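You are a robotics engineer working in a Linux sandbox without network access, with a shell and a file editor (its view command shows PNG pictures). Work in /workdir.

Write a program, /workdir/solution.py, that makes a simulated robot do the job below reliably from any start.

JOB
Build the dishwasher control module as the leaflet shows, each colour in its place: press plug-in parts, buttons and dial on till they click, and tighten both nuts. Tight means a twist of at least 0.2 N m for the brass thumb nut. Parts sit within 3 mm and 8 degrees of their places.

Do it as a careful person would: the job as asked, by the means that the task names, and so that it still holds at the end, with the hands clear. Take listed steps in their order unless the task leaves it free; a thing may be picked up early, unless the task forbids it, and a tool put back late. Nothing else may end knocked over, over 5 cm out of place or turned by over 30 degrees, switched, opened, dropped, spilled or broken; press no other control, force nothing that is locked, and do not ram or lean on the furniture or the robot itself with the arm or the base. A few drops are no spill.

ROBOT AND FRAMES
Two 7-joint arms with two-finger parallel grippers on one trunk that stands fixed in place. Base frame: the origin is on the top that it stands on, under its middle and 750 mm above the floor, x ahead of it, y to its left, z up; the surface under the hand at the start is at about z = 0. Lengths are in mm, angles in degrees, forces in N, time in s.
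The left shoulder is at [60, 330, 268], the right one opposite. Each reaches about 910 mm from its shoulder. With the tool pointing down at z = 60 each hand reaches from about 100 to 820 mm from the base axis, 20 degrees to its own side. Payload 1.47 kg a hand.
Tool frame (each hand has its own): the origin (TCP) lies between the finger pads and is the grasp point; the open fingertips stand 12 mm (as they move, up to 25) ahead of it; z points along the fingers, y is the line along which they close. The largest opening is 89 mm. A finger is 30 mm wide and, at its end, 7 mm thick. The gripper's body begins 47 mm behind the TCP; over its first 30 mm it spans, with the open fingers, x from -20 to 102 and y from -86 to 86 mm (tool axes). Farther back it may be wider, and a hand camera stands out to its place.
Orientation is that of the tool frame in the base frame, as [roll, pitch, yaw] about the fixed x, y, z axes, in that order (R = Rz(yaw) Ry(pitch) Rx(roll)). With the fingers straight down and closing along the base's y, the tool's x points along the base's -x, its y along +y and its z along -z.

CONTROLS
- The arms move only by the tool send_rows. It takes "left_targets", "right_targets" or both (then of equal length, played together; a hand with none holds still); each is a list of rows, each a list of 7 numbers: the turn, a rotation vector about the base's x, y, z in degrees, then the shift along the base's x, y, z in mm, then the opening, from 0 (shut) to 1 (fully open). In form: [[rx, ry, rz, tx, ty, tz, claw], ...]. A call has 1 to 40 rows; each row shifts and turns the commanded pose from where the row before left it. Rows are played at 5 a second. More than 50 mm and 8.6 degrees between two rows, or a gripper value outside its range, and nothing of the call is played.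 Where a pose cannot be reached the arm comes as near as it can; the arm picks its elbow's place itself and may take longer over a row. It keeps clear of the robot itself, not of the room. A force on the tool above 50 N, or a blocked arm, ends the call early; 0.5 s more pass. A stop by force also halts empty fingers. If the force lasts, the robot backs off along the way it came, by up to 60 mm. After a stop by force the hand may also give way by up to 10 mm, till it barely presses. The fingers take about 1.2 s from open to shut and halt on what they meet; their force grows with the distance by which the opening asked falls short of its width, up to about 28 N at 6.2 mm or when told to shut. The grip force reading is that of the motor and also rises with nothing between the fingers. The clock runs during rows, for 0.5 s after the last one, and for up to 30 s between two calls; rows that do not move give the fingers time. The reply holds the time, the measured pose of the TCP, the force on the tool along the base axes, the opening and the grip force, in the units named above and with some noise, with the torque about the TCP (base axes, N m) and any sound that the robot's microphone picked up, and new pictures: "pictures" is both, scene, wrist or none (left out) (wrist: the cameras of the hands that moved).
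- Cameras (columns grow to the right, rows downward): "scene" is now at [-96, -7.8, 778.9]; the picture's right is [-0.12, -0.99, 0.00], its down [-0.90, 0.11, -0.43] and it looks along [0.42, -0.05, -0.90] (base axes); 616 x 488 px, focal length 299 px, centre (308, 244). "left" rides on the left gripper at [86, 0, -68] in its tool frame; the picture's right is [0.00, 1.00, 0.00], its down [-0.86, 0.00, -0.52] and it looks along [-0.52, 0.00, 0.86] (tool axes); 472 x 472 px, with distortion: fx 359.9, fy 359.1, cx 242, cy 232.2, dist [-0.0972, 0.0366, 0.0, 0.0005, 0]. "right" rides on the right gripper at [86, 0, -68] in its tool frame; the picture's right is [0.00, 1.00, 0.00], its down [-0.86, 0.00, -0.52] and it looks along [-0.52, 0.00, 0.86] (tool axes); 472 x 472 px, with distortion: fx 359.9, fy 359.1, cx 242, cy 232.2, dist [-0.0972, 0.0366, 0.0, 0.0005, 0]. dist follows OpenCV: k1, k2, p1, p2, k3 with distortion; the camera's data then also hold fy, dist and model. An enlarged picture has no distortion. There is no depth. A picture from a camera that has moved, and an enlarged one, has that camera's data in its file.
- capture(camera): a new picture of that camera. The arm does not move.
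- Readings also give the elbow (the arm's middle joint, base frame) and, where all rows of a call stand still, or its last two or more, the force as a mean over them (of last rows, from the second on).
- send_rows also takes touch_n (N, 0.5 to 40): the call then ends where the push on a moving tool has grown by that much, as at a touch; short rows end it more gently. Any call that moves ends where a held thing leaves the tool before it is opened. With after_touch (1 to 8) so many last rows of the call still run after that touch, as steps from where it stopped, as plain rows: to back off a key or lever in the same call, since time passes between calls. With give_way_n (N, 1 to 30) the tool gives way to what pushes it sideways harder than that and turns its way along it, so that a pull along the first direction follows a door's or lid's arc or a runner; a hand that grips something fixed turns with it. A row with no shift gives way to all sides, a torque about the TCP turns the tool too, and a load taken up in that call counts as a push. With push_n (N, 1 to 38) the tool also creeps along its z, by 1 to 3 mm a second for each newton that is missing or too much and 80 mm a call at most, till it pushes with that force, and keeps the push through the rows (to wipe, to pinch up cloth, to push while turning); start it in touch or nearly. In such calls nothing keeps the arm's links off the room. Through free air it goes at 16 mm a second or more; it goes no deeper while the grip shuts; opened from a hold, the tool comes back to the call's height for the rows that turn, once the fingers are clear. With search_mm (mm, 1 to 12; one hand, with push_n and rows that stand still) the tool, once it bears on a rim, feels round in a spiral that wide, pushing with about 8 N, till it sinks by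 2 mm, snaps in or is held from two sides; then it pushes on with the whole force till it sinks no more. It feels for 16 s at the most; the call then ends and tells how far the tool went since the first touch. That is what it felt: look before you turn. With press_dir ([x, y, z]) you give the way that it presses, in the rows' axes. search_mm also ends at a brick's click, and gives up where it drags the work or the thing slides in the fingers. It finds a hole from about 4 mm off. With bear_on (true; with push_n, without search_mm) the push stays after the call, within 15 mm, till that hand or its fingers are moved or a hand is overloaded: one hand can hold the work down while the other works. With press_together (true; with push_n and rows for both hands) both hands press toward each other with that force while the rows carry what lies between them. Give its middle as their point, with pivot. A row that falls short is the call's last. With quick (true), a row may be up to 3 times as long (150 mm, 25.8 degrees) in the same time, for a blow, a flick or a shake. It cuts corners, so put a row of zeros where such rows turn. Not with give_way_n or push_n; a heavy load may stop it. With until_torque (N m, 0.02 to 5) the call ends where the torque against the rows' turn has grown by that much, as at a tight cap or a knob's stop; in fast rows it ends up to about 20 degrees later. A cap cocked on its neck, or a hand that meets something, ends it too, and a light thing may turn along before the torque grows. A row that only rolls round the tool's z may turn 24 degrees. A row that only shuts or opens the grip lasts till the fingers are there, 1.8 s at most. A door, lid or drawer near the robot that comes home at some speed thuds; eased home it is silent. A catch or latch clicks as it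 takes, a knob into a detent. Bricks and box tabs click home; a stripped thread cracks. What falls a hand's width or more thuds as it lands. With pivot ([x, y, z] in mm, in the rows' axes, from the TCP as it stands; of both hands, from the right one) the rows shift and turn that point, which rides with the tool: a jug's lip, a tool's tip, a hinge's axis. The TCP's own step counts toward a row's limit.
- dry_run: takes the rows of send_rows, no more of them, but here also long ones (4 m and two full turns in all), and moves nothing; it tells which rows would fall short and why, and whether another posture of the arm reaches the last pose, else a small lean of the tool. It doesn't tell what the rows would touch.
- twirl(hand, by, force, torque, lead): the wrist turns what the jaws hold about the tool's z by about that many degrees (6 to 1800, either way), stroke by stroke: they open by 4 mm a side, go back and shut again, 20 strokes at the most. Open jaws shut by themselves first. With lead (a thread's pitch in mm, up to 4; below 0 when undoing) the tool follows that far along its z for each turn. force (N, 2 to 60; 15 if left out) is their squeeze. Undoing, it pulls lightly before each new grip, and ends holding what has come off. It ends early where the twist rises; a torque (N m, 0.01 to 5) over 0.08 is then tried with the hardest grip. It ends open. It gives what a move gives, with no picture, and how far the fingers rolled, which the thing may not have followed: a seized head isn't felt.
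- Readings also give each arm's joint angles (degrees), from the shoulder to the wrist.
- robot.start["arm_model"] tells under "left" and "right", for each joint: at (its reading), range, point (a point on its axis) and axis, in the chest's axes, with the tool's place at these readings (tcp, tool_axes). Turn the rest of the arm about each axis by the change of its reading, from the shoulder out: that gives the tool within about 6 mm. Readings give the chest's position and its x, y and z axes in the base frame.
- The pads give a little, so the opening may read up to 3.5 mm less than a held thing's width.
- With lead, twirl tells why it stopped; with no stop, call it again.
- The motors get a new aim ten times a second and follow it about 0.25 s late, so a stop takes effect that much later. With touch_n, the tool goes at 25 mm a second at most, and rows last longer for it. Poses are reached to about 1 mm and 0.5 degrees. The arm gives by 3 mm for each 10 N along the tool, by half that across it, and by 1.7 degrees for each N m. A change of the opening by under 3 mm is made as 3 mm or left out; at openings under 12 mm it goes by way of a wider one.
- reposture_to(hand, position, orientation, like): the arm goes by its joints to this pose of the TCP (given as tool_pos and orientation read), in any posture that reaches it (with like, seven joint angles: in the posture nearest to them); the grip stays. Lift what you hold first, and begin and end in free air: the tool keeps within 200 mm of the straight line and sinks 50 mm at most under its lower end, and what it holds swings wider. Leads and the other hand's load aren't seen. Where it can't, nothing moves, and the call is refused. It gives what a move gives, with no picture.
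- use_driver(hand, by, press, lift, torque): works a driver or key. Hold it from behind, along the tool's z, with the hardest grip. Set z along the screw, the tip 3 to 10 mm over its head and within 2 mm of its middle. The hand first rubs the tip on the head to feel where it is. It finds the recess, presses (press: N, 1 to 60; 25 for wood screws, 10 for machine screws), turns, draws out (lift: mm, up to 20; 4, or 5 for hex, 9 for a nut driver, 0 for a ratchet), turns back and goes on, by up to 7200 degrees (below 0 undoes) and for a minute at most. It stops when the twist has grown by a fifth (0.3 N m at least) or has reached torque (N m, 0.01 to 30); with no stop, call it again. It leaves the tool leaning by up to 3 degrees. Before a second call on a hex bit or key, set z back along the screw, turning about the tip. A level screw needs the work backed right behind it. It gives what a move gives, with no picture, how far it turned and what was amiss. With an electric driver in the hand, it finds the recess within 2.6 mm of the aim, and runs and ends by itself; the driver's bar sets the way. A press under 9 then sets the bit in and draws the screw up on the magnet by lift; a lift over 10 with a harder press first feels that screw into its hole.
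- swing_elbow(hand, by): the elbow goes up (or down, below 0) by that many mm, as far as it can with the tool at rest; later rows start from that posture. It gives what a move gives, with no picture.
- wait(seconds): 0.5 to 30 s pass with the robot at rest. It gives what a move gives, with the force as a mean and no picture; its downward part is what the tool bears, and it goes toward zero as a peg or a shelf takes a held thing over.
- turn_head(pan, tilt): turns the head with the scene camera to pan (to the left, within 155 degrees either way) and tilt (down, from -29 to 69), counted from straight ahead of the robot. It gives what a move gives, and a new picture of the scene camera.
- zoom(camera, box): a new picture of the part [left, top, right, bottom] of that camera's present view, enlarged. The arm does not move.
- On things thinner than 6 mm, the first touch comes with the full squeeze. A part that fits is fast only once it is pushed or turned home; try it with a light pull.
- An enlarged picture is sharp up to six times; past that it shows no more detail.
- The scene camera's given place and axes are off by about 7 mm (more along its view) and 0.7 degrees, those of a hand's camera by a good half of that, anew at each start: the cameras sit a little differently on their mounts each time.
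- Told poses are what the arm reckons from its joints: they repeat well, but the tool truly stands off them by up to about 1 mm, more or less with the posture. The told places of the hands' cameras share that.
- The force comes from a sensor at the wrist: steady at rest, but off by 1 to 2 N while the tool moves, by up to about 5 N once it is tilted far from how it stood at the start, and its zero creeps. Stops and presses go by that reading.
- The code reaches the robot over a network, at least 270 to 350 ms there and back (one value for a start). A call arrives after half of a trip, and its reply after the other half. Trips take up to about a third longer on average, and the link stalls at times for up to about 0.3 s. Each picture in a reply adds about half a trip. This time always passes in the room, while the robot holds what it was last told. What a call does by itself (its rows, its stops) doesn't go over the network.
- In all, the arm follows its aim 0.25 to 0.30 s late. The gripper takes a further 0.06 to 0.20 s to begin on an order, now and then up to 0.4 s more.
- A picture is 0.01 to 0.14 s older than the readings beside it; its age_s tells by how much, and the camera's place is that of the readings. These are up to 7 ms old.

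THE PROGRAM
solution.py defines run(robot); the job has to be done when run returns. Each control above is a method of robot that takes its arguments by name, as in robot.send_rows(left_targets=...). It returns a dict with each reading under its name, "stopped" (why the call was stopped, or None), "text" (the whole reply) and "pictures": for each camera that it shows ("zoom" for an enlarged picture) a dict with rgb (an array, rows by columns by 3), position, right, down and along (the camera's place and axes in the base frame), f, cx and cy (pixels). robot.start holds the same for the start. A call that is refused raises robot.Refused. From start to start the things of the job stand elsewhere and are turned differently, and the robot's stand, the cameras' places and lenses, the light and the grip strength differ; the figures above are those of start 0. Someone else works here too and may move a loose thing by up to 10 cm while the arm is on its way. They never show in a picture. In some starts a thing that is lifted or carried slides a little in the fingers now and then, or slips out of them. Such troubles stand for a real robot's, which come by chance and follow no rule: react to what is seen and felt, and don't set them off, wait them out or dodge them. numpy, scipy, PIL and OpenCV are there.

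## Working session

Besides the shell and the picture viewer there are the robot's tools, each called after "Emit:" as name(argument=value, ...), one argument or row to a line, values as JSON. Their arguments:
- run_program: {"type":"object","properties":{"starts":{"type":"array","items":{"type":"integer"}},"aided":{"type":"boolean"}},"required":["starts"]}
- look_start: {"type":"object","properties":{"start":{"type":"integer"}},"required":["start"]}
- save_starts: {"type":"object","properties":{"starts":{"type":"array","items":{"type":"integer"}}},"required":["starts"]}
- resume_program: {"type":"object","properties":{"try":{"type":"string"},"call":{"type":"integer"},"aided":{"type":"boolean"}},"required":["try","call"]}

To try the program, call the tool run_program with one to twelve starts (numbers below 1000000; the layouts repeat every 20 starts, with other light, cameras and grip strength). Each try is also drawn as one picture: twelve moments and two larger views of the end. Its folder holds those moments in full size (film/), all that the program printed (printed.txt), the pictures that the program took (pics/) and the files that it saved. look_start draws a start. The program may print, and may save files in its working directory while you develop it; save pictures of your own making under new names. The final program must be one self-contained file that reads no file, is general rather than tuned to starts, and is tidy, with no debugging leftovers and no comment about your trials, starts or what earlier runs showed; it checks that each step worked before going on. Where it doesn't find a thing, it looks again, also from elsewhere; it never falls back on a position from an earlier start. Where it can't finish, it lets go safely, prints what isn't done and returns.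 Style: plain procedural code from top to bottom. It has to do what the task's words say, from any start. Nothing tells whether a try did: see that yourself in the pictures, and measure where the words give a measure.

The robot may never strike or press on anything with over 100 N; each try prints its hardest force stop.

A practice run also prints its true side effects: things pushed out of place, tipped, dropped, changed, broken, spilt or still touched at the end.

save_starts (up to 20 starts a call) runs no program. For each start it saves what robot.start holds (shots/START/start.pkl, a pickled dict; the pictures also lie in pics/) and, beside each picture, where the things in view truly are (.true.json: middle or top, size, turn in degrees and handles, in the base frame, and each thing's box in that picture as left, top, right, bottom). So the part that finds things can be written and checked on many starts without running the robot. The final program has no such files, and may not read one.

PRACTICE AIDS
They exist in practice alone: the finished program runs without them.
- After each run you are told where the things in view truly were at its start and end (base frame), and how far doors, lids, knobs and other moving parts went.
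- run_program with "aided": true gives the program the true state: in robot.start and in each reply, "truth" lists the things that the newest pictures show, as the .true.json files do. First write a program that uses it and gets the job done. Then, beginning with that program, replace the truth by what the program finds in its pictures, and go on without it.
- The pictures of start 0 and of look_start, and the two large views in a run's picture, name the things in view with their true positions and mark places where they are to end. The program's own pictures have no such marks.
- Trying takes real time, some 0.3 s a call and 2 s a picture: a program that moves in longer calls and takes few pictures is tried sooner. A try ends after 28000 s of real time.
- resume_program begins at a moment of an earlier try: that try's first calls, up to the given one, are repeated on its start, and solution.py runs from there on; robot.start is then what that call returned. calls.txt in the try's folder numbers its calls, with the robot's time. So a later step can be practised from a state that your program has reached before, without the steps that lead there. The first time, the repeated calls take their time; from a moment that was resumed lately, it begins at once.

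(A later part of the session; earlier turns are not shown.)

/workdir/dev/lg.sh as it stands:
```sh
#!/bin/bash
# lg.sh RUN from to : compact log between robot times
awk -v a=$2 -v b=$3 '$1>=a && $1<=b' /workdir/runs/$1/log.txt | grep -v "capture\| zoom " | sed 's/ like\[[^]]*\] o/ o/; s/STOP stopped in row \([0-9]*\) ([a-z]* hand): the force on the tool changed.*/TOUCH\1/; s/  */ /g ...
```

Emit:
run_program(
  starts=[0,2,3,4,9,13,15,16,23,35],
  aided=true,
)

```text
start 0: the program ran to its end; ended at 603 s after 338 calls; force stops 0; side effects: none; picture: runs/021_start0/film.png
truly, at the start (base frame, mm): control housing middle [261.0, -117.0, 30.0], turned 144.0 degrees; green circuit board middle [251.0, 290.0, 30.0], turned -90.0 degrees; control fascia middle [276.0, -477.0, 29.0], turned -88.0 degrees; plug-in relay middle [421.0, 462.0, 8.0], turned 74.0 degrees; plug-in relay middle [349.0, 342.0, 19.0], turned -90.0 degrees; plug-in relay middle [349.0, 290.0, 19.0], turned -90.0 degrees; round board fuse middle [344.0, 224.0, 14.0], turned -179.0 degrees; round board fuse middle [349.0, 186.0, 17.0], turned -90.0 degrees; timer display middle [364.0, 474.0, 11.0], turned -47.0 degrees; board buzzer middle [397.0, 320.0, 17.0], turned -90.0 degrees; white coding plug middle [397.0, 182.0, 17.0], turned -90.0 degrees; blue coding plug middle [157.0, 270.0, 6.0], turned -89.0 degrees; yellow coding plug middle [399.0, 239.0, 14.0], turned 139.0 degrees; brass thumb nut middle [420.0, -376.0, 16.0], turned -88.0 degrees; brass thumb nut middle [377.0, -441.0, 16.0], turned -90.0 degrees; blue button cap middle [384.0, -600.0, 15.0], turned 21.0 degrees
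truly, at the end (base frame, mm): control housing middle [260.0, -117.0, 30.0], turned 145.0 degrees; green circuit board middle [260.0, -117.0, 40.0], turned 145.0 degrees; control fascia middle [259.0, -117.0, 45.0], turned 144.0 degrees; plug-in relay middle [421.0, 462.0, 8.0], turned 74.0 degrees; plug-in relay middle [349.0, 342.0, 19.0], turned -90.0 degrees; plug-in relay middle [349.0, 290.0, 19.0], turned -90.0 degrees; timer display middle [364.0, 474.0, 11.0], turned -47.0 degrees; board buzzer middle [397.0, 320.0, 17.0], turned -90.0 degrees; white coding plug middle [397.0, 182.0, 17.0], turned -90.0 degrees; yellow coding plug middle [399.0, 239.0, 14.0], turned 139.0 degrees; brass thumb nut middle [166.0, -63.0, 57.0], turned -39.0 degrees; brass thumb nut middle [377.0, -441.0, 16.0], turned -90.0 degrees; blue button cap middle [384.0, -600.0, 15.0], turned 21.0 degrees; white button cap middle [362.0, -305.0, 7.0], turned 177.0 degrees; red button cap middle [400.0, -528.0, 15.0], turned 141.0 degrees; green button cap middle [413.0, -305.0, 7.0], turned 32.0 degrees
602 The module is built.

start 2: the program ran to its end; ended at 937 s after 566 calls; force stops 0; side effects: none; picture: runs/021_start2/film.png
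truly, at the start (base frame, mm): control housing middle [247.0, -158.0, 30.0], turned -175.0 degrees; green circuit board middle [251.0, 290.0, 30.0], turned -90.0 degrees; control fascia middle [274.0, -471.0, 29.0], turned -93.0 degrees; plug-in relay middle [349.0, 394.0, 19.0], turned -90.0 degrees; plug-in relay middle [397.0, 359.0, 16.0], turned -48.0 degrees; plug-in relay middle [356.0, 282.0, 16.0], turned -155.0 degrees; round board fuse middle [349.0, 238.0, 17.0], turned -90.0 degrees; round board fuse middle [365.0, 173.0, 14.0], turned 161.0 degrees; timer display middle [321.0, 477.0, 11.0], turned -83.0 degrees; board buzzer middle [397.0, 320.0, 17.0], turned -90.0 degrees; white coding plug middle [397.0, 182.0, 17.0], turned -90.0 degrees; blue coding plug middle [475.0, 312.0, 6.0], turned 163.0 degrees; yellow coding plug middle [397.0, 226.0, 17.0], turned -90.0 degrees; brass thumb nut middle [426.0, -479.0, 16.0], turned 0.0 degrees; green button cap middle [427.0, -283.0, 7.0], turned 135.0 degrees; cycle dial middle [412.0, -580.0, 17.0], turned -93.0 degrees
truly, at the end (base frame, mm): control housing middle [272.0, -142.0, 30.0], turned -176.0 degrees; green circuit board middle [272.0, -143.0, 40.0], turned -176.0 degrees; control fascia middle [273.0, -142.0, 45.0], turned -177.0 degrees; plug-in relay middle [397.0, 359.0, 16.0], turned -48.0 degrees; plug-in relay middle [356.0, 282.0, 16.0], turned -154.0 degrees; round board fuse middle [349.0, 238.0, 17.0], turned -90.0 degrees; round board fuse middle [366.0, 174.0, 14.0], turned 55.0 degrees; board buzzer middle [397.0, 320.0, 17.0], turned -90.0 degrees; white coding plug middle [397.0, 182.0, 17.0], turned -90.0 degrees; yellow coding plug middle [397.0, 226.0, 17.0],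 turned -90.0 degrees; brass thumb nut middle [165.0, -159.0, 57.0], turned -38.0 degrees; brass thumb nut middle [426.0, -479.0, 16.0], turned 0.0 degrees; blue button cap middle [375.0, -556.0, 15.0], turned -93.0 degrees; white button cap middle [240.0, -301.0, 7.0], turned -98.0 degrees; red button cap middle [369.0, -521.0, 15.0], turned -7.0 degrees; green button cap middle [427.0, -283.0, 7.0], turned 135.0 degrees
truly, parts that move: spray bottle trigger turns from 0 (shut) to 20 (open) degrees: -0 at the start, -0 to -0 on the way, -0 at the end
796 Setback: the fingers didn't get hold of the dial
937 The module is built.

start 3: the program ran to its end; ended at 1089 s after 595 calls; force stops 0; side effects: none; picture: runs/021_start3/film.png
truly, at the start (base frame, mm): control housing middle [218.0, -85.0, 30.0], turned -93.0 degrees; green circuit board middle [251.0, 290.0, 30.0], turned -90.0 degrees; control fascia middle [259.0, -455.0, 29.0], turned -90.0 degrees; plug-in relay middle [314.0, 463.0, 8.0], turned 164.0 degrees; plug-in relay middle [349.0, 342.0, 19.0], turned -90.0 degrees; plug-in relay middle [477.0, 303.0, 8.0], turned -97.0 degrees; round board fuse middle [333.0, 252.0, 14.0], turned 28.0 degrees; round board fuse middle [371.0, 198.0, 14.0], turned 118.0 degrees; timer display middle [386.0, 381.0, 19.0], turned 83.0 degrees; board buzzer middle [397.0, 320.0, 17.0], turned -90.0 degrees; white coding plug middle [379.0, 173.0, 14.0], turned -178.0 degrees; blue coding plug middle [143.0, 271.0, 6.0], turned -146.0 degrees; yellow coding plug middle [346.0, 171.0, 14.0], turned -162.0 degrees; brass thumb nut middle [428.0, -231.0, 8.0], turned 119.0 degrees; brass thumb nut middle [404.0, -329.0, 16.0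], turned -87.0 degrees; blue button cap middle [399.0, -480.0, 15.0], turned -176.0 degrees
truly, at the end (base frame, mm): 
224 Setback: the left hand didn't get where it was sent
288 Setback: the fingers didn't get hold of the blue plug
378 Setback: the fingers didn't get hold of the blue plug
459 Setback: the fingers didn't get hold of the blue plug
552 Setback: the fingers didn't get hold of the blue plug
630 Setback: the blue plug isn't where it was
736 Setback: the fingers didn't get hold of the blue plug
825 Setback: the fingers didn't get hold of the blue plug
901 Setback: the fingers didn't get hold of the blue plug
987 Setback: the fingers didn't get hold of the blue plug

start 4: the program ran to its end; ended at 1052 s after 593 calls; force stops 0; side effects: spray tipped; carrot top was pushed out of place; spray was pushed out of place; celery stub was pushed out of place; picture: runs/021_start4/film.png
truly, at the start (base frame, mm): control housing middle [170.0, 59.0, 30.0], turned 77.0 degrees; green circuit board middle [201.0, 440.0, 30.0], turned -90.0 degrees; control fascia middle [220.0, -324.0, 29.0], turned -92.0 degrees; plug-in relay middle [282.0, 624.0, 8.0], turned 126.0 degrees; plug-in relay middle [299.0, 492.0, 19.0], turned -90.0 degrees; plug-in relay middle [299.0, 440.0, 19.0], turned -90.0 degrees; timer display middle [315.0, 546.0, 19.0], turned -45.0 degrees; board buzzer middle [347.0, 470.0, 17.0], turned -90.0 degrees; blue coding plug middle [429.0, 413.0, 6.0], turned -32.0 degrees; yellow coding plug middle [347.0, 376.0, 17.0], turned -90.0 degrees; spray bottle middle [550.0, -188.0, 135.0], turned 4.0 degrees; carrot top middle [517.0, -352.0, 12.0], turned -176.0 degrees; lemon peel middle [542.0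, -389.0, 13.0], turned 64.0 degrees; scrap saucer middle [520.0, -378.0, 10.0], turned -26.0 degrees; celery stub middle [500.0, -391.0, 12.0], turned -56.0 degrees; fascia parts board middle [266.0, -326.0, 6.0], turned -92.0 degrees
truly, at the end (base frame, mm): control housing middle [171.0, 59.0, 30.0], turned 77.0 degrees; green circuit board middle [171.0, 58.0, 40.0], turned 77.0 degrees; control fascia middle [220.0, -324.0, 29.0], turned -92.0 degrees; plug-in relay middle [301.0, 496.0, 19.0], turned -90.0 degrees; plug-in relay middle [299.0, 438.0, 19.0], turned -89.0 degrees; board buzzer middle [347.0, 470.0, 17.0], turned -90.0 degrees; blue coding plug middle [295.0, 463.0, 14.0], turned -104.0 degrees; brass thumb nut middle [379.0, -98.0, 8.0], turned -93.0 degrees; brass thumb nut middle [329.0, -252.0, 16.0], turned -66.0 degrees; blue button cap middle [324.0, -406.0, 15.0], turned -92.0 degrees; white button cap middle [319.0, -113.0, 7.0], turned -58.0 degrees; red button cap middle [325.0, -354.0, 15.0], turned -92.0 degrees; green button cap middle [327.0, -302.0, 15.0], turned -92.0 degrees; cycle dial middle [361.0, -429.0, 17.0], turned -92.0 degrees; relay parts board middle [255.0, 440.0, 6.0], turned -90.0 degrees; dish sponge middle [551.0, 454.0, 16.0]
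truly, parts that move: spray bottle trigger turns from 0 (shut) to 20 (open) degrees: -0 at the start, -0 to -0 on the way, -0 at the end; pizza box lid turns from 90 (shut) to 0 (open) degrees: 0 at the start, 0 to 0 on the way, 0 at the end; pizza box lid flap turns from 90 (shut) to 0 (open) degrees: 0 at the start, 0 to 0 on the way, 0 at the end; pizza box left side turns from 90 (shut) to 0 (open) degrees: 0 at the start, 0 to 0 on the way, 0 at the end
264 Setback: the fingers didn't get hold of the blue plug
393 Setback: the fingers didn't get hold of the blue plug
480 Setback: the fingers didn't get hold of the blue plug
594 Setback: the fingers didn't get hold of the blue plug
683 Setback: the fingers didn't get hold of the blue plug
766 Setback: the fingers didn't get hold of the blue plug
878 Setback: the fingers didn't get hold of the blue plug
966 Setback: the fingers didn't get hold of the blue plug
1052 Setback: the fingers didn't get hold of the blue plug

start 9: the program ran to its end; ended at 706 s after 411 calls; force stops 0; side effects: none; picture: runs/021_start9/film.png
truly, at the start (base frame, mm): control housing middle [182.0, -88.0, 30.0], turned -75.0 degrees; green circuit board middle [201.0, 340.0, 30.0], turned -90.0 degrees; control fascia middle [233.0, -412.0, 29.0], turned -87.0 degrees; plug-in relay middle [272.0, 518.0, 8.0], turned 116.0 degrees; plug-in relay middle [299.0, 392.0, 19.0], turned -90.0 degrees; plug-in relay middle [441.0, 312.0, 8.0], turned -167.0 degrees; round board fuse middle [299.0, 288.0, 17.0], turned -90.0 degrees; round board fuse middle [299.0, 236.0, 17.0], turned -90.0 degrees; timer display middle [370.0, 532.0, 11.0], turned 130.0 degrees; board buzzer middle [347.0, 370.0, 17.0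], turned -90.0 degrees; white coding plug middle [328.0, 247.0, 14.0], turned -19.0 degrees; blue coding plug middle [283.0, 328.0, 14.0], turned -150.0 degrees; yellow coding plug middle [357.0, 261.0, 14.0], turned -67.0 degrees; brass thumb nut middle [375.0, -201.0, 8.0], turned 22.0 degrees; control module leaflet middle [536.0, -5.0, 133.0], turned -88.0 degrees; spray bottle middle [536.0, -289.0, 135.0], turned 31.0 degrees
truly, at the end (base frame, mm): control housing middle [191.0, -69.0, 30.0], turned -75.0 degrees; green circuit board middle [191.0, -69.0, 40.0], turned -75.0 degrees; control fascia middle [191.0, -69.0, 45.0], turned -75.0 degrees; plug-in relay middle [299.0, 392.0, 19.0], turned -90.0 degrees; plug-in relay middle [441.0, 312.0, 8.0], turned -167.0 degrees; round board fuse middle [299.0, 288.0, 17.0], turned -90.0 degrees; round board fuse middle [299.0, 236.0, 17.0], turned -90.0 degrees; timer display middle [370.0, 532.0, 11.0], turned 130.0 degrees; board buzzer middle [347.0, 370.0, 17.0], turned -90.0 degrees; white coding plug middle [328.0, 247.0, 14.0], turned -19.0 degrees; yellow coding plug middle [357.0, 261.0, 14.0], turned -67.0 degrees; brass thumb nut middle [228.0, -171.0, 57.0], turned -10.0 degrees; brass thumb nut middle [375.0, -201.0, 8.0], turned 22.0 degrees; blue button cap middle [343.0, -485.0, 15.0], turned -87.0 degrees; white button cap middle [328.0, -372.0, 15.0], turned -101.0 degrees; red button cap middle [386.0, -437.0, 15.0], turned 103.0 degrees
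truly, parts that move: pizza box left lid wing turns from 90 (shut) to 0 (open) degrees: 0 at the start, 0 to 0 on the way, 0 at the end; pizza box lid turns from 90 (shut) to 0 (open) degrees: 0 at the start, 0 to 0 on the way, 0 at the end
706 The module is built.

start 13: the program ran to its end; ended at 806 s after 445 calls; force stops 0; side effects: none; picture: runs/021_start13/film.png
truly, at the start (base frame, mm): control housing middle [211.0, -96.0, 30.0], turned 81.0 degrees; green circuit board middle [251.0, 290.0, 30.0], turned -90.0 degrees; control fascia middle [285.0, -461.0, 29.0], turned -88.0 degrees; plug-in relay middle [349.0, 342.0, 19.0], turned -90.0 degrees; plug-in relay middle [511.0, 318.0, 8.0], turned -95.0 degrees; round board fuse middle [349.0, 238.0, 17.0], turned -90.0 degrees; round board fuse middle [390.0, 186.0, 14.0], turned 116.0 degrees; timer display middle [397.0, 386.0, 19.0], turned -90.0 degrees; board buzzer middle [397.0, 320.0, 17.0], turned -90.0 degrees; white coding plug middle [418.0, 180.0, 14.0], turned -172.0 degrees; blue coding plug middle [513.0, 263.0, 6.0], turned -26.0 degrees; yellow coding plug middle [397.0, 226.0, 17.0], turned -90.0 degrees; brass thumb nut middle [428.0, -237.0, 8.0], turned -157.0 degrees; brass thumb nut middle [423.0, -283.0, 8.0], turned -1.0 degrees; white button cap middle [421.0, -375.0, 15.0], turned 50.0 degrees; cycle dial middle [432.0, -556.0, 17.0], turned -88.0 degrees
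truly, at the end (base frame, mm): control housing middle [225.0, -88.0, 30.0], turned 80.0 degrees; green circuit board middle [226.0, -88.0, 40.0], turned 80.0 degrees; control fascia middle [226.0, -88.0, 45.0], turned 80.0 degrees; plug-in relay middle [349.0, 342.0, 19.0], turned -90.0 degrees; plug-in relay middle [511.0, 318.0, 8.0], turned -95.0 degrees; round board fuse middle [349.0, 238.0, 17.0], turned -90.0 degrees; round board fuse middle [389.0, 187.0, 14.0], turned 153.0 degrees; timer display middle [397.0, 386.0, 19.0], turned -90.0 degrees; board buzzer middle [397.0, 320.0, 17.0], turned -90.0 degrees; white coding plug middle [418.0, 180.0, 14.0], turned -172.0 degrees; yellow coding plug middle [397.0, 226.0, 17.0], turned -90.0 degrees; brass thumb nut middle [196.0, -193.0, 57.0], turned -75.0 degrees; brass thumb nut middle [423.0, -283.0, 8.0], turned -1.0 degrees; blue button cap middle [387.0, -575.0, 15.0], turned -97.0 degrees; white button cap middle [421.0, -375.0, 15.0], turned 50.0 degrees; red button cap middle [392.0, -483.0, 15.0], turned -88.0 degrees
truly, parts that move: pizza box left lid wing turns from 90 (shut) to 0 (open) degrees: 0 at the start, 0 to 0 on the way, 0 at the end; pizza box lid turns from 90 (shut) to 0 (open) degrees: 0 at the start, 0 to 0 on the way, 0 at the end; pizza box left back ear turns from 90 (shut) to 0 (open) degrees: 0 at the start, 0 to 0 on the way, 0 at the end; pizza box left front ear turns from 90 (shut) to 0 (open) degrees: -0 at the start, -0 to -0 on the way, -0 at the end; pizza box front wall turns from 90 (shut) to 0 (open) degrees: -0 at the start, -0 to -0 on the way, -0 at the end; pizza box left side turns from 90 (shut) to 0 (open) degrees: 0 at the start, 0 to 0 on the way, 0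 at the end; pizza box inner wall turns from 90 (shut) to 0 (open) degrees: 0 at the start, 0 to 0 on the way, 0 at the end; spray bottle trigger turns from 0 (shut) to 20 (open) degrees: -0 at the start, -0 to -0 on the way, -0 at the end
256 Setback: the left hand found no way
806 The module is built.

start 15: the program ran to its end; ended at 786 s after 476 calls; force stops 0; side effects: none; picture: runs/021_start15/film.png
truly, at the start (base frame, mm): control housing middle [200.0, -141.0, 30.0], turned -170.0 degrees; green circuit board middle [201.0, 240.0, 30.0], turned -90.0 degrees; control fascia middle [209.0, -505.0, 29.0], turned -90.0 degrees; plug-in relay middle [319.0, 428.0, 8.0], turned -160.0 degrees; plug-in relay middle [300.0, 303.0, 16.0], turned 56.0 degrees; plug-in relay middle [299.0, 240.0, 19.0], turned -90.0 degrees; round board fuse middle [299.0, 188.0, 17.0], turned -90.0 degrees; round board fuse middle [335.0, 202.0, 14.0], turned 178.0 degrees; timer display middle [347.0, 336.0, 19.0], turned -90.0 degrees; board buzzer middle [347.0, 270.0, 17.0], turned -90.0 degrees; white coding plug middle [319.0, 163.0, 14.0], turned -173.0 degrees; blue coding plug middle [421.0, 257.0, 6.0], turned 83.0 degrees; yellow coding plug middle [347.0, 176.0, 17.0], turned -90.0 degrees; brass thumb nut middle [353.0, -286.0, 8.0], turned 36.0 degrees; brass thumb nut middle [363.0, -431.0, 16.0], turned -178.0 degrees; green button cap middle [331.0, -338.0, 7.0], turned 34.0 degrees
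truly, at the end (base frame, mm): control housing middle [214.0, -114.0, 30.0], turned -171.0 degrees; green circuit board middle [214.0, -114.0, 40.0], turned -172.0 degrees; control fascia middle [215.0, -115.0, 45.0], turned -171.0 degrees; plug-in relay middle [319.0, 428.0, 8.0], turned -160.0 degrees; plug-in relay middle [300.0, 303.0, 16.0], turned 56.0 degrees; plug-in relay middle [299.0, 240.0, 19.0], turned -90.0 degrees; round board fuse middle [299.0, 188.0, 17.0], turned -90.0 degrees; round board fuse middle [335.0, 203.0, 14.0], turned 90.0 degrees; timer display middle [347.0, 336.0, 19.0], turned -90.0 degrees; board buzzer middle [347.0, 270.0, 17.0], turned -90.0 degrees; white coding plug middle [319.0, 163.0, 14.0], turned -173.0 degrees; blue coding plug middle [163.0, -164.0, 31.0], turned -170.0 degrees; yellow coding plug middle [347.0, 176.0, 17.0], turned -90.0 degrees; brass thumb nut middle [109.0, -140.0, 57.0], turned -24.0 degrees; brass thumb nut middle [363.0, -431.0, 16.0], turned -178.0 degrees; blue button cap middle [411.0, -540.0, 9.0], turned 82.0 degrees
353 Setback: something is in the way of setting the blue plug down
786 The module is built.

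start 16: the program ran to its end; ended at 730 s after 409 calls; force stops 0; side effects: none; picture: runs/021_start16/film.png
truly, at the start (base frame, mm): control housing middle [222.0, -108.0, 30.0], turned -23.0 degrees; green circuit board middle [251.0, 290.0, 30.0], turned -90.0 degrees; control fascia middle [259.0, -455.0, 29.0], turned -90.0 degrees; plug-in relay middle [319.0, 466.0, 8.0], turned 84.0 degrees; plug-in relay middle [349.0, 342.0, 19.0], turned -90.0 degrees; plug-in relay middle [414.0, 266.0, 16.0], turned -96.0 degrees; round board fuse middle [349.0, 238.0, 17.0], turned -90.0 degrees; round board fuse middle [349.0, 186.0, 17.0], turned -90.0 degrees; timer display middle [365.0, 479.0, 11.0], turned -114.0 degrees; board buzzer middle [415.0, 321.0, 17.0], turned 4.0 degrees; white coding plug middle [415.0, 185.0, 14.0], turned 169.0 degrees; blue coding plug middle [487.0, 258.0, 6.0], turned -179.0 degrees; yellow coding plug middle [383.0, 219.0, 14.0], turned -128.0 degrees; brass thumb nut middle [404.0, -338.0, 16.0], turned -24.0 degrees; brass thumb nut middle [421.0, -257.0, 8.0], turned -65.0 degrees; blue button cap middle [387.0, -629.0, 9.0], turned 16.0 degrees
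truly, at the end (base frame, mm): control housing middle [222.0, -108.0, 30.0], turned -23.0 degrees; green circuit board middle [223.0, -108.0, 40.0], turned -23.0 degrees; control fascia middle [222.0, -108.0, 45.0], turned -23.0 degrees; plug-in relay middle [349.0, 342.0, 19.0], turned -90.0 degrees; plug-in relay middle [414.0, 266.0, 16.0], turned -96.0 degrees; round board fuse middle [349.0, 238.0, 17.0], turned -90.0 degrees; round board fuse middle [349.0, 186.0, 17.0], turned -90.0 degrees; board buzzer middle [415.0, 321.0, 17.0], turned 4.0 degrees; white coding plug middle [415.0, 185.0, 14.0], turned 169.0 degrees; blue coding plug middle [293.0, -92.0, 31.0], turned 156.0 degrees; yellow coding plug middle [383.0, 219.0, 14.0], turned -128.0 degrees; brass thumb nut middle [404.0, -338.0, 16.0], turned -24.0 degrees; brass thumb nut middle [127.0, -56.0, 57.0], turned 101.0 degrees; blue button cap middle [381.0, -413.0, 17.0], turned 122.0 degrees; white button cap middle [413.0, -412.0, 15.0], turned -135.0 degrees; red button cap middle [354.0, -498.0, 15.0], turned 86.0 degrees
254 Setback: the blue plug isn't where it was
730 The module is built.

start 23: the program ran to its end; ended at 1005 s after 557 calls; force stops 0; side effects: none; picture: runs/021_start23/film.png
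truly, at the start (base frame, mm): control housing middle [218.0, -85.0, 30.0], turned -93.0 degrees; green circuit board middle [251.0, 290.0, 30.0], turned -90.0 degrees; control fascia middle [259.0, -455.0, 29.0], turned -90.0 degrees; plug-in relay middle [349.0, 342.0, 19.0], turned -90.0 degrees; plug-in relay middle [477.0, 303.0, 8.0], turned -97.0 degrees; round board fuse middle [333.0, 252.0, 14.0], turned 28.0 degrees; round board fuse middle [371.0, 198.0, 14.0], turned 118.0 degrees; timer display middle [386.0, 381.0, 19.0], turned 83.0 degrees; board buzzer middle [397.0, 320.0, 17.0], turned -90.0 degrees; white coding plug middle [379.0, 173.0, 14.0], turned -178.0 degrees; yellow coding plug middle [346.0, 171.0, 14.0], turned -162.0 degrees; brass thumb nut middle [428.0, -231.0, 8.0], turned 119.0 degrees; brass thumb nut middle [404.0, -329.0, 16.0], turned -87.0 degrees; blue button cap middle [399.0, -480.0, 15.0], turned -176.0 degrees; white button cap middle [359.0, -415.0, 15.0], turned -39.0 degrees; red button cap middle [446.0, -438.0, 7.0], turned -163.0 degrees
truly, at the end (base frame, mm): control housing middle [218.0, -85.0, 30.0], turned -93.0 degrees; green circuit board middle [218.0, -86.0, 40.0], turned -93.0 degrees; control fascia middle [259.0, -455.0, 29.0], turned -90.0 degrees; plug-in relay middle [314.0, 463.0, 8.0], turned 164.0 degrees; plug-in relay middle [349.0, 342.0, 19.0], turned -90.0 degrees; plug-in relay middle [477.0, 303.0, 8.0], turned -97.0 degrees; round board fuse middle [338.0, 250.0, 14.0], turned -84.0 degrees; round board fuse middle [370.0, 198.0, 14.0], turned -175.0 degrees; timer display middle [386.0, 381.0, 19.0], turned 83.0 degrees; board buzzer middle [397.0, 320.0, 17.0], turned -90.0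 degrees; white coding plug middle [379.0, 173.0, 14.0], turned -178.0 degrees; blue coding plug middle [319.0, 250.0, 14.0], turned 180.0 degrees; yellow coding plug middle [346.0, 171.0, 14.0], turned -162.0 degrees; brass thumb nut middle [428.0, -231.0, 8.0], turned 119.0 degrees; brass thumb nut middle [404.0, -329.0, 16.0], turned -87.0 degrees; blue button cap middle [399.0, -480.0, 15.0], turned -176.0 degrees
205 Setback: the left hand didn't get where it was sent
265 Setback: the fingers didn't get hold of the blue plug
346 Setback: the fingers didn't get hold of the blue plug
421 Setback: the fingers didn't get hold of the blue plug
507 Setback: the fingers didn't get hold of the blue plug
608 Setback: the fingers didn't get hold of the blue plug
726 Setback: the fingers didn't get hold of the blue plug
804 Setback: the fingers didn't get hold of the blue plug
887 Setback: the fingers didn't get hold of the blue plug
1005 Setback: the fingers didn't get hold of the blue plug

start 35: the program ran to its end; ended at 1141 s after 830 calls; force stops 0; side effects: none; picture: runs/021_start35/film.png
truly, at the start (base frame, mm): control housing middle [200.0, -141.0, 30.0], turned -170.0 degrees; green circuit board middle [201.0, 240.0, 30.0], turned -90.0 degrees; control fascia middle [209.0, -505.0, 29.0], turned -90.0 degrees; round board fuse middle [335.0, 202.0, 14.0], turned 178.0 degrees; timer display middle [347.0, 336.0, 19.0], turned -90.0 degrees; board buzzer middle [347.0, 270.0, 17.0], turned -90.0 degrees; white coding plug middle [319.0, 163.0, 14.0], turned -173.0 degrees; blue coding plug middle [421.0, 257.0, 6.0], turned 83.0 degrees; yellow coding plug middle [347.0, 176.0, 17.0], turned -90.0 degrees; brass thumb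 nut middle [353.0, -286.0, 8.0], turned 36.0 degrees; brass thumb nut middle [363.0, -431.0, 16.0], turned -178.0 degrees; green button cap middle [331.0, -338.0, 7.0], turned 34.0 degrees; cycle dial middle [353.0, -605.0, 17.0], turned -90.0 degrees; control module leaflet middle [524.0, -106.0, 133.0], turned -83.0 degrees; spray bottle trigger middle [531.0, -411.0, 225.0], turned to -0.0 degrees (shut 0.0, open 20.0); dish sponge middle [521.0, 260.0, 16.0]
truly, at the end (base frame, mm): control housing middle [214.0, -115.0, 30.0], turned -170.0 degrees; green circuit board middle [214.0, -115.0, 40.0], turned -170.0 degrees; control fascia middle [215.0, -114.0, 45.0], turned -170.0 degrees; plug-in relay middle [319.0, 428.0, 8.0], turned -160.0 degrees; plug-in relay middle [300.0, 303.0, 16.0], turned 56.0 degrees; plug-in relay middle [299.0, 240.0, 19.0], turned -90.0 degrees; round board fuse middle [299.0, 189.0, 17.0], turned -90.0 degrees; round board fuse middle [335.0, 201.0, 14.0], turned -90.0 degrees; timer display middle [347.0, 336.0, 19.0], turned -90.0 degrees; board buzzer middle [347.0, 270.0, 17.0], turned -90.0 degrees; white coding plug middle [319.0, 163.0, 14.0], turned -173.0 degrees; blue coding plug middle [163.0, -166.0, 31.0], turned -170.0 degrees; yellow coding plug middle [347.0, 176.0, 17.0], turned -90.0 degrees; brass thumb nut middle [353.0, -286.0, 8.0], turned 36.0 degrees; brass thumb nut middle [109.0, -143.0, 57.0], turned -109.0 degrees; green button cap middle [331.0, -338.0, 7.0], turned 34.0 degrees
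truly, parts that move: spray bottle trigger turns from 0 (shut) to 20 (open) degrees: -0 at the start, -0 to -0 on the way, -0 at the end
193 Setback: the board slipped out of the fingers
371 Setback: the board didn't go down over the studs
531 Setback: the board didn't go down over the studs
800 Setback: something is in the way of setting the blue plug down
```

```bash
cd /workdir; dev/lg.sh 021_start4 150 400 165 | grep -v "dry\|surety\|seated_tool\|check_" | cut -c1-150 | head -110
```

```text
 153.9 #84 r repo 0 [ 300. -159.1 319.6] az-0 t28.1 j[ 47. -55. 2. 152. -21. 66. 55.] o 88.8 
 153.9 identify [ 328 -252] -> nut q0.67 [ 328.7 -251.8 15.5] yaw0.0 lean0.3
 153.9 take_stock missing [] doubtful [(dial, array([311.2, 551.5, 29.9]))]
 153.9 plan_grip board cost 21.4 left fit gap8 [207.5 440.1 44.6] az-0 t-15.0
 158.7 #86 r repo 0 [ 229.4 -660.5 339.6] az-60 t0.1 j[-65. -21. 1. 119. 1. 81. -4.] o 88.8 
 158.7 plan_grip board cost 21.4 left fit gap8 [207.5 440.1 44.6] az-0 t-15.0
 163.9 #87 l repo 0 [124.3 70.2 320.3] az167 t14.9 j[ 66. -35. -1. 132. 11. 92. -128.] o 88.8 
 165.4 #88 l send 3 [124.4 70.7 244. ] az167 t14.9 F[-0.4, 0.3, -0.6] o 88.8 
 165.4 measure_unit [170.3 59.7 -0. ] yaw77.3 lean0.0
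 165.4 plan_grip board cost 18.6 left fit gap8 [207.5 440.1 44.6] az-0 t-15.0
 171.3 #91 l repo 0 [207.5 439.8 130. ] az0 t-14.9 j[-28. -43. -0. 168. -8. 68. -24.] o 88.8 
 171.3 look_again board q0.65 [201.4 440.4 8.1] yaw-90.0 lean0.1
 171.3 plan_grip board cost 17.4 left fit gap8 [207.9 440.4 44.7] az-0 t-15.0
 175.2 #93 l send 1 [207.5 440.1 129.9] az-0 t-14.9 F[-0.3, 0.5, -1.0] o 50.2 
 176.9 #94 l send 4 [207.7 440.1 76.6] az-0 t-15.0 F[0.0, 0.5, -0.9] o 50.2 
 179.2 #95 l send 7 {touch_n: 4} [207.7 441.1 50.4] az-0 t-15.2 F[0.0, 0.6, -0.9] o 50.2 
 180.8 #96 l send 3 {touch_n: 4} [207.2 440.3 45.1] az-0 t-14.9 F[0.0, 0.4, -0.8] o 50.2 
 182.6 #97 l send 1 [207.2 440.4 45.2] az-0 t-14.9 F[0.2, 0.7, -0.9] o 34.0 
 184.4 #98 l send 4 {touch_n: 9} [208.2 440.7 55. ] az-0 t-14.8 F[-0.2, 0.6, -2.9] o 34.0 
 186.3 #99 l send 5 [207.9 440.3 130. ] az-0 t-14.8 F[-0.3, 0.6, -2.8] o 34.0 
 189.5 #100 l send 9 [208.2 439.7 320.1] az-0 t-14.8 F[0.1, 0.8, -3.2] Tz0.03 o 34.0 
 191.8 #101 l repo 0 [320.1 164.7 320.4] az-0 t-0.1 j[ 32. -34. 0. 132. 0. 82. 32.] o 34.0 
 195.8 #102 l repo 0 [164.9 60.8 320.2] az168 t-14.6 j[ 78. -44. 1. 141. -13. 77. -112.] o 34.0 
 197.9 #103 l send 6 [164.1 61. 139.8] az167 t-15.6 F[-0.2, -0.5, -1.5] Tz0.03 o 34.0 
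 197.9 TEST OFFSET board 0.7 -0.9 0.03
 200.5 #105 l send 4 [164.8 60.8 106.2] az167 t-14.6 F[-0.2, -0.5, -1.2] Tz0.03 o 34.0 
 201.8 #106 l send 2 [165.6 58.7 100.4] az167 t-14.7 F[-0.6, -0.5, -1.4] Tz0.03 o 34.0 
 203.9 #107 l send 35 {touch_n: 5} [164.8 59.7 94.8] az167 t-14.6 F[-1.2, 0.1, -0.8] Tz0.1 o 34.0 TOUCH6
 206.2 #109 l send 31 {touch_n: 5} [165. 59.5 95. ] az167 t-14.6 F[-1.0, -0.3, -0.7] Tz0.11 o 34.0 TOUCH3
 214.1 #111 l send 30 {push_n: 5} [164.5 60. 83.2] az167 t-14.5 F[-6.7, 2.3, 1.3] Tz0.08 o 34.0 
 215.8 #112 l send 23 {touch_n: 5} [164.5 60.1 79.4] az167 t-14.7 F[-3.7, 0.6, -2.3] Tz0.11 o 34.0 TOUCH4
 223.8 #114 l send 30 {push_n: 5} [164.7 59.6 59.1] az167 t-14.6 F[-5.4, 2.6, 1.0] Tz0.18 o 34.0 
 225.4 #115 l send 8 {touch_n: 5} [164.7 59.9 56.8] az167 t-14.7 F[-4.3, 1.5, -0.1] Tz0.09 o 34.0 TOUCH4
 233.2 #117 l send 30 {push_n: 5} [165.3 60. 55.1] az167 t-15.1 F[-3.3, 1.3, 2.0] Tz0.1 o 34.0 
 234.8 #118 l send 5 {touch_n: 5} [165.2 60. 55.1] az167 t-15.1 F[-3.6, 1.4, 0.4] Tz0.22 o 34.0 TOUCH3
 237.6 #120 l send 1 [165.3 59.9 55.5] az167 t-15.1 F[-0.3, -0.5, 0.8] Tz0.04 o 46.5 
 237.6 add_to_unit DONE (board, 0, 0, 18) clicked False
 239.5 #121 l send 5 [165.7 59.7 140.1] az167 t-15.2 F[-0.4, -0.5, 0.4] Tz0.04 o 46.5 
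 239.5 == ROUND (blue plug, 58, 42, 22)
 239.5 plan_grip blue plug cost 7.1 left tip gap5 [425.9 407.5 27.1] az238 t3.0
 243.7 #122 l send 9 [165.9 59.6 319.8] az167 t-15.2 F[-0.4, -0.3, 0.8] Tz0.03 o 46.5 
 245.8 #123 l repo 0 [296.1 234.4 319.7] az203 t-5.5 j[ 29. -47. -1. 141. -6. 84. -129.] o 46.5 
 247.9 #124 l repo 0 [426. 408.4 319.8] az239 t3.0 j[ -12. -19. -1. 120. 2. 80. -135.] o 46.5 
 250.2 #125 l send 7 [425.9 407.2 112.3] az238 t3.1 F[0.2, 0.1, 0.2] o 46.5 
 250.2 identify [429. 413.] -> blue plug q0.87 [428.8 412.5 6.1] yaw147.0 lean90.1
 250.2 plan_grip blue plug cost 5.0 left tip gap5 [425.4 407.3 27.2] az237 t3.0
 253.0 #127 l send 1 [425.9 407.2 112.4] az238 t3.1 F[-0.2, 0.1, 0.1] o 24.4 
 254.7 #128 l send 4 [425.2 407.6 59.3] az237 t2.7 F[-0.1, 0.5, 0.3] o 24.4 
 257.0 #129 l send 7 {touch_n: 4} [425.3 407. 33.1] az237 t3.3 F[-0.4, 0.1, 0.0] o 24.4 
 258.5 #130 l send 3 {touch_n: 4} [425.2 406.9 26.7] az237 t2.8 F[-0.1, 0.1, 0.1] o 24.4 
 260.2 #131 l send 1 [425.3 406.9 26.7] az237 t2.8 F[-0.2, 0.2, 0.1] o 0.0 
 261.7 #132 l send 1 [425.3 406.9 26.7] az237 t2.8 F[-0.2, 0.0, 0.0] o 24.1 
 263.6 #133 l send 5 [424.9 407.2 111.8] az237 t2.8 F[-0.1, 0.0, 0.2] o 24.1 
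 263.6 PRINT Setback: the fingers didnt get hold of the blue plug
 263.6 == ROUND (blue plug, 58, 42, 22)
 267.4 #134 l repo 0 [229.6 660.4 340.1] az60 t0.1 j[-62. -21. -0. 119. 0. 81. -3.] o 24.1 
 269.7 #135 r repo 0 [ 380. -539.9 329.5] az-0 t35.9 j[-47. -40. 2. 146. 34. 52. -61.] o 88.8 
 272.7 #137 r repo 0 [ 379.9 -320.1 329. ] az0 t36.1 j[ 3. -63. -0. 160. -2. 47. 4.] o 88.8 
 275.7 #139 r repo 0 [380. -99.3 329.4] az0 t36.0 j[ 46. -36. 1. 143. -32. 52. 63.] o 88.8 
 277.9 #141 r repo 0 [254.7 -99.7 320.1] az0 t28.6 j[ 63. -48. 4. 147. -24. 70. 72.] o 88.8 
 281.0 #143 r repo 0 [ 254.9 -320.1 319.9] az-0 t28.2 j[ 5. -89. 0. 162. -2. 79. 5.] o 88.8 
 284.2 #145 r repo 0 [ 255.3 -540.1 319.7] az0 t28.0 j[-64. -52. -2. 149. 25. 73. -71.] o 88.8 
 287.4 #147 r repo 0 [ 229.6 -659.9 340. ] az-60 t0.0 j[-65. -21. 2. 119. 1. 82. -4.] o 88.8 
 289.8 #148 l repo 0 [305. 390.1 334.7] az34 t16.8 j[ -4. -56. 3. 145. -13. 80. 32.] o 24.1 
 291.8 #149 l repo 0 [379.4 119.6 329.3] az-0 t36.1 j[ 46. -40. -0. 146. -33. 52. 61.] o 24.1 
 294.0 #150 l send 1 [379.4 119.8 329. ] az-0 t36.1 F[-0.8, -2.2, 1.3] Tz0.22 o 88.8 
 296.9 #152 l repo 0 [379.4 330.4 329. ] az-0 t35.9 j[ 0. -63. -0. 160. -0. 47. -0.] o 88.8 
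 300.2 #154 l repo 0 [379.7 560.3 329.9] az-0 t35.9 j[-46. -36. -1. 143. 32. 52. -63.] o 88.8 
 302.6 #156 l repo 0 [254.3 560.1 320.1] az-0 t28.3 j[-68. -48. -0. 147. 27. 72. -75.] o 88.8 
 305.9 #158 l repo 0 [254.9 330.1 320. ] az-0 t28.1 j[ -0. -89. 0. 162. 0. 79. -0.] o 88.8 
 308.9 #160 l repo 0 [255.3 119.6 320. ] az-0 t28.0 j[ 61. -52. 4. 149. -23. 72. 69.] o 88.8 
 308.9 find_large unit [171. 59.1 0.1] yaw77.2 lean0.0
 308.9 find_large fascia [ 220.9 -323.6 8.3] yaw-92.2 lean0.0
 325.3 #162 l repo 0 [254.9 330.1 320.4] az-0 t28.2 j[ -0. -89. 0. 162. 0. 79. -0.] o 88.8 
 325.3 identify [300 438] -> None
 325.3 identify [350 370] -> None
 325.3 identify [300 386] -> None
 325.3 identify [300 334] -> None
 325.3 identify [310 430] -> None
 325.3 identify [348 382] -> None
 333.6 #169 l repo 0 [253.7 560.6 320. ] az-0 t28.3 j[-68. -48. -0. 147. 27. 72. -75.] o 88.8 
 333.6 identify [284 624] -> None
 333.6 identify [300 492] -> None
 333.6 identify [348 468] -> None
 333.6 identify [320 544] -> None
 333.6 identify [306 558] -> None
 333.6 identify [292 614] -> None
 333.6 identify [328 534] -> None
 333.6 identify [308 482] -> None
 342.3 #178 l repo 0 [379.8 560.9 329.6] az-0 t35.6 j[-47. -36. -1. 143. 32. 52. -63.] o 88.8 
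 342.3 identify [464 496] -> blue plug q0.85 [465.4 499.7 6.1] yaw146.5 lean89.4
 342.3 take_stock missing [] doubtful []
 342.3 plan_grip blue plug cost 28.3 left move gap5 [463.1 501.2 29.9] az147 t-15.0
 348.9 #180 l repo 0 [463.6 501.2 114.6] az147 t-15.1 j[-38. 0. 11. 140. 23. 35. 101.] o 88.8 
 348.9 identify [465. 500.] -> blue plug q0.90 [464.6 499.7 6.2] yaw147.4 lean90.0
 348.9 plan_grip blue plug cost 26.7 left move gap5 [462.3 501.1 30. ] az147 t-15.0
 352.1 #182 l send 1 [463.4 501.4 114.7] az147 t-15.1 F[-0.1, -0.3, 0.9] o 27.7 
 353.9 #183 l send 4 [461.4 500.9 61.7] az147 t-15.1 F[0.1, -0.3, 0.8] o 27.7 
 356.2 #184 l send 7 {touch_n: 4} [462.6 500.9 36.6] az148 t-14.6 F[-0.3, -0.2, 0.7] o 27.7 
 357.9 #185 l send 4 {touch_n: 4} [461.9 501.3 30. ] az148 t-15.1 F[-0.3, -0.2, 0.8] o 27.7 
 359.7 #186 l send 1 [461.9 501.4 30.1] az148 t-15.1 F[-0.1, -0.3, 1.1] o 18.2 
 361.5 #187 l send 4 {touch_n: 9} [461.7 501.2 39.9] az148 t-15.0 F[-0.4, -0.3, 0.7] o 18.2 
 363.4 #188 l send 5 [461.8 501. 115.4] az148 t-15.0 F[0.0, -0.6, 0.5] o 18.2 
 363.4 plan_setting_down cost 3.9 [288.4 462.7 44. ] az120 t-15.0
 365.5 #189 l repo 0 [288.3 462.7 128.9] az120 t-15.0 j[-41. -32. 0. 163. 19. 53. 68.] o 18.2 
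 367.2 #190 l send 4 [288.4 462.6 73.6] az120 t-14.9 F[0.3, 0.0, 0.2] o 18.2 
 369.8 #191 l send 9 {touch_n: 4} [288.9 462.8 50.1] az120 t-14.9 F[0.2, -0.2, 1.2] o 18.2 TOUCH8
 371.3 #192 l send 1 [288.9 462.9 50. ] az120 t-14.9 F[0.0, -0.1, 0.4] o 28.1 
 373.3 #193 l send 5 [288.4 463.2 134.6] az120 t-14.9 F[-0.1, 0.2, 0.2] o 28.1 
 373.3 == ROUND (blue plug, 58, 42, 22)
```

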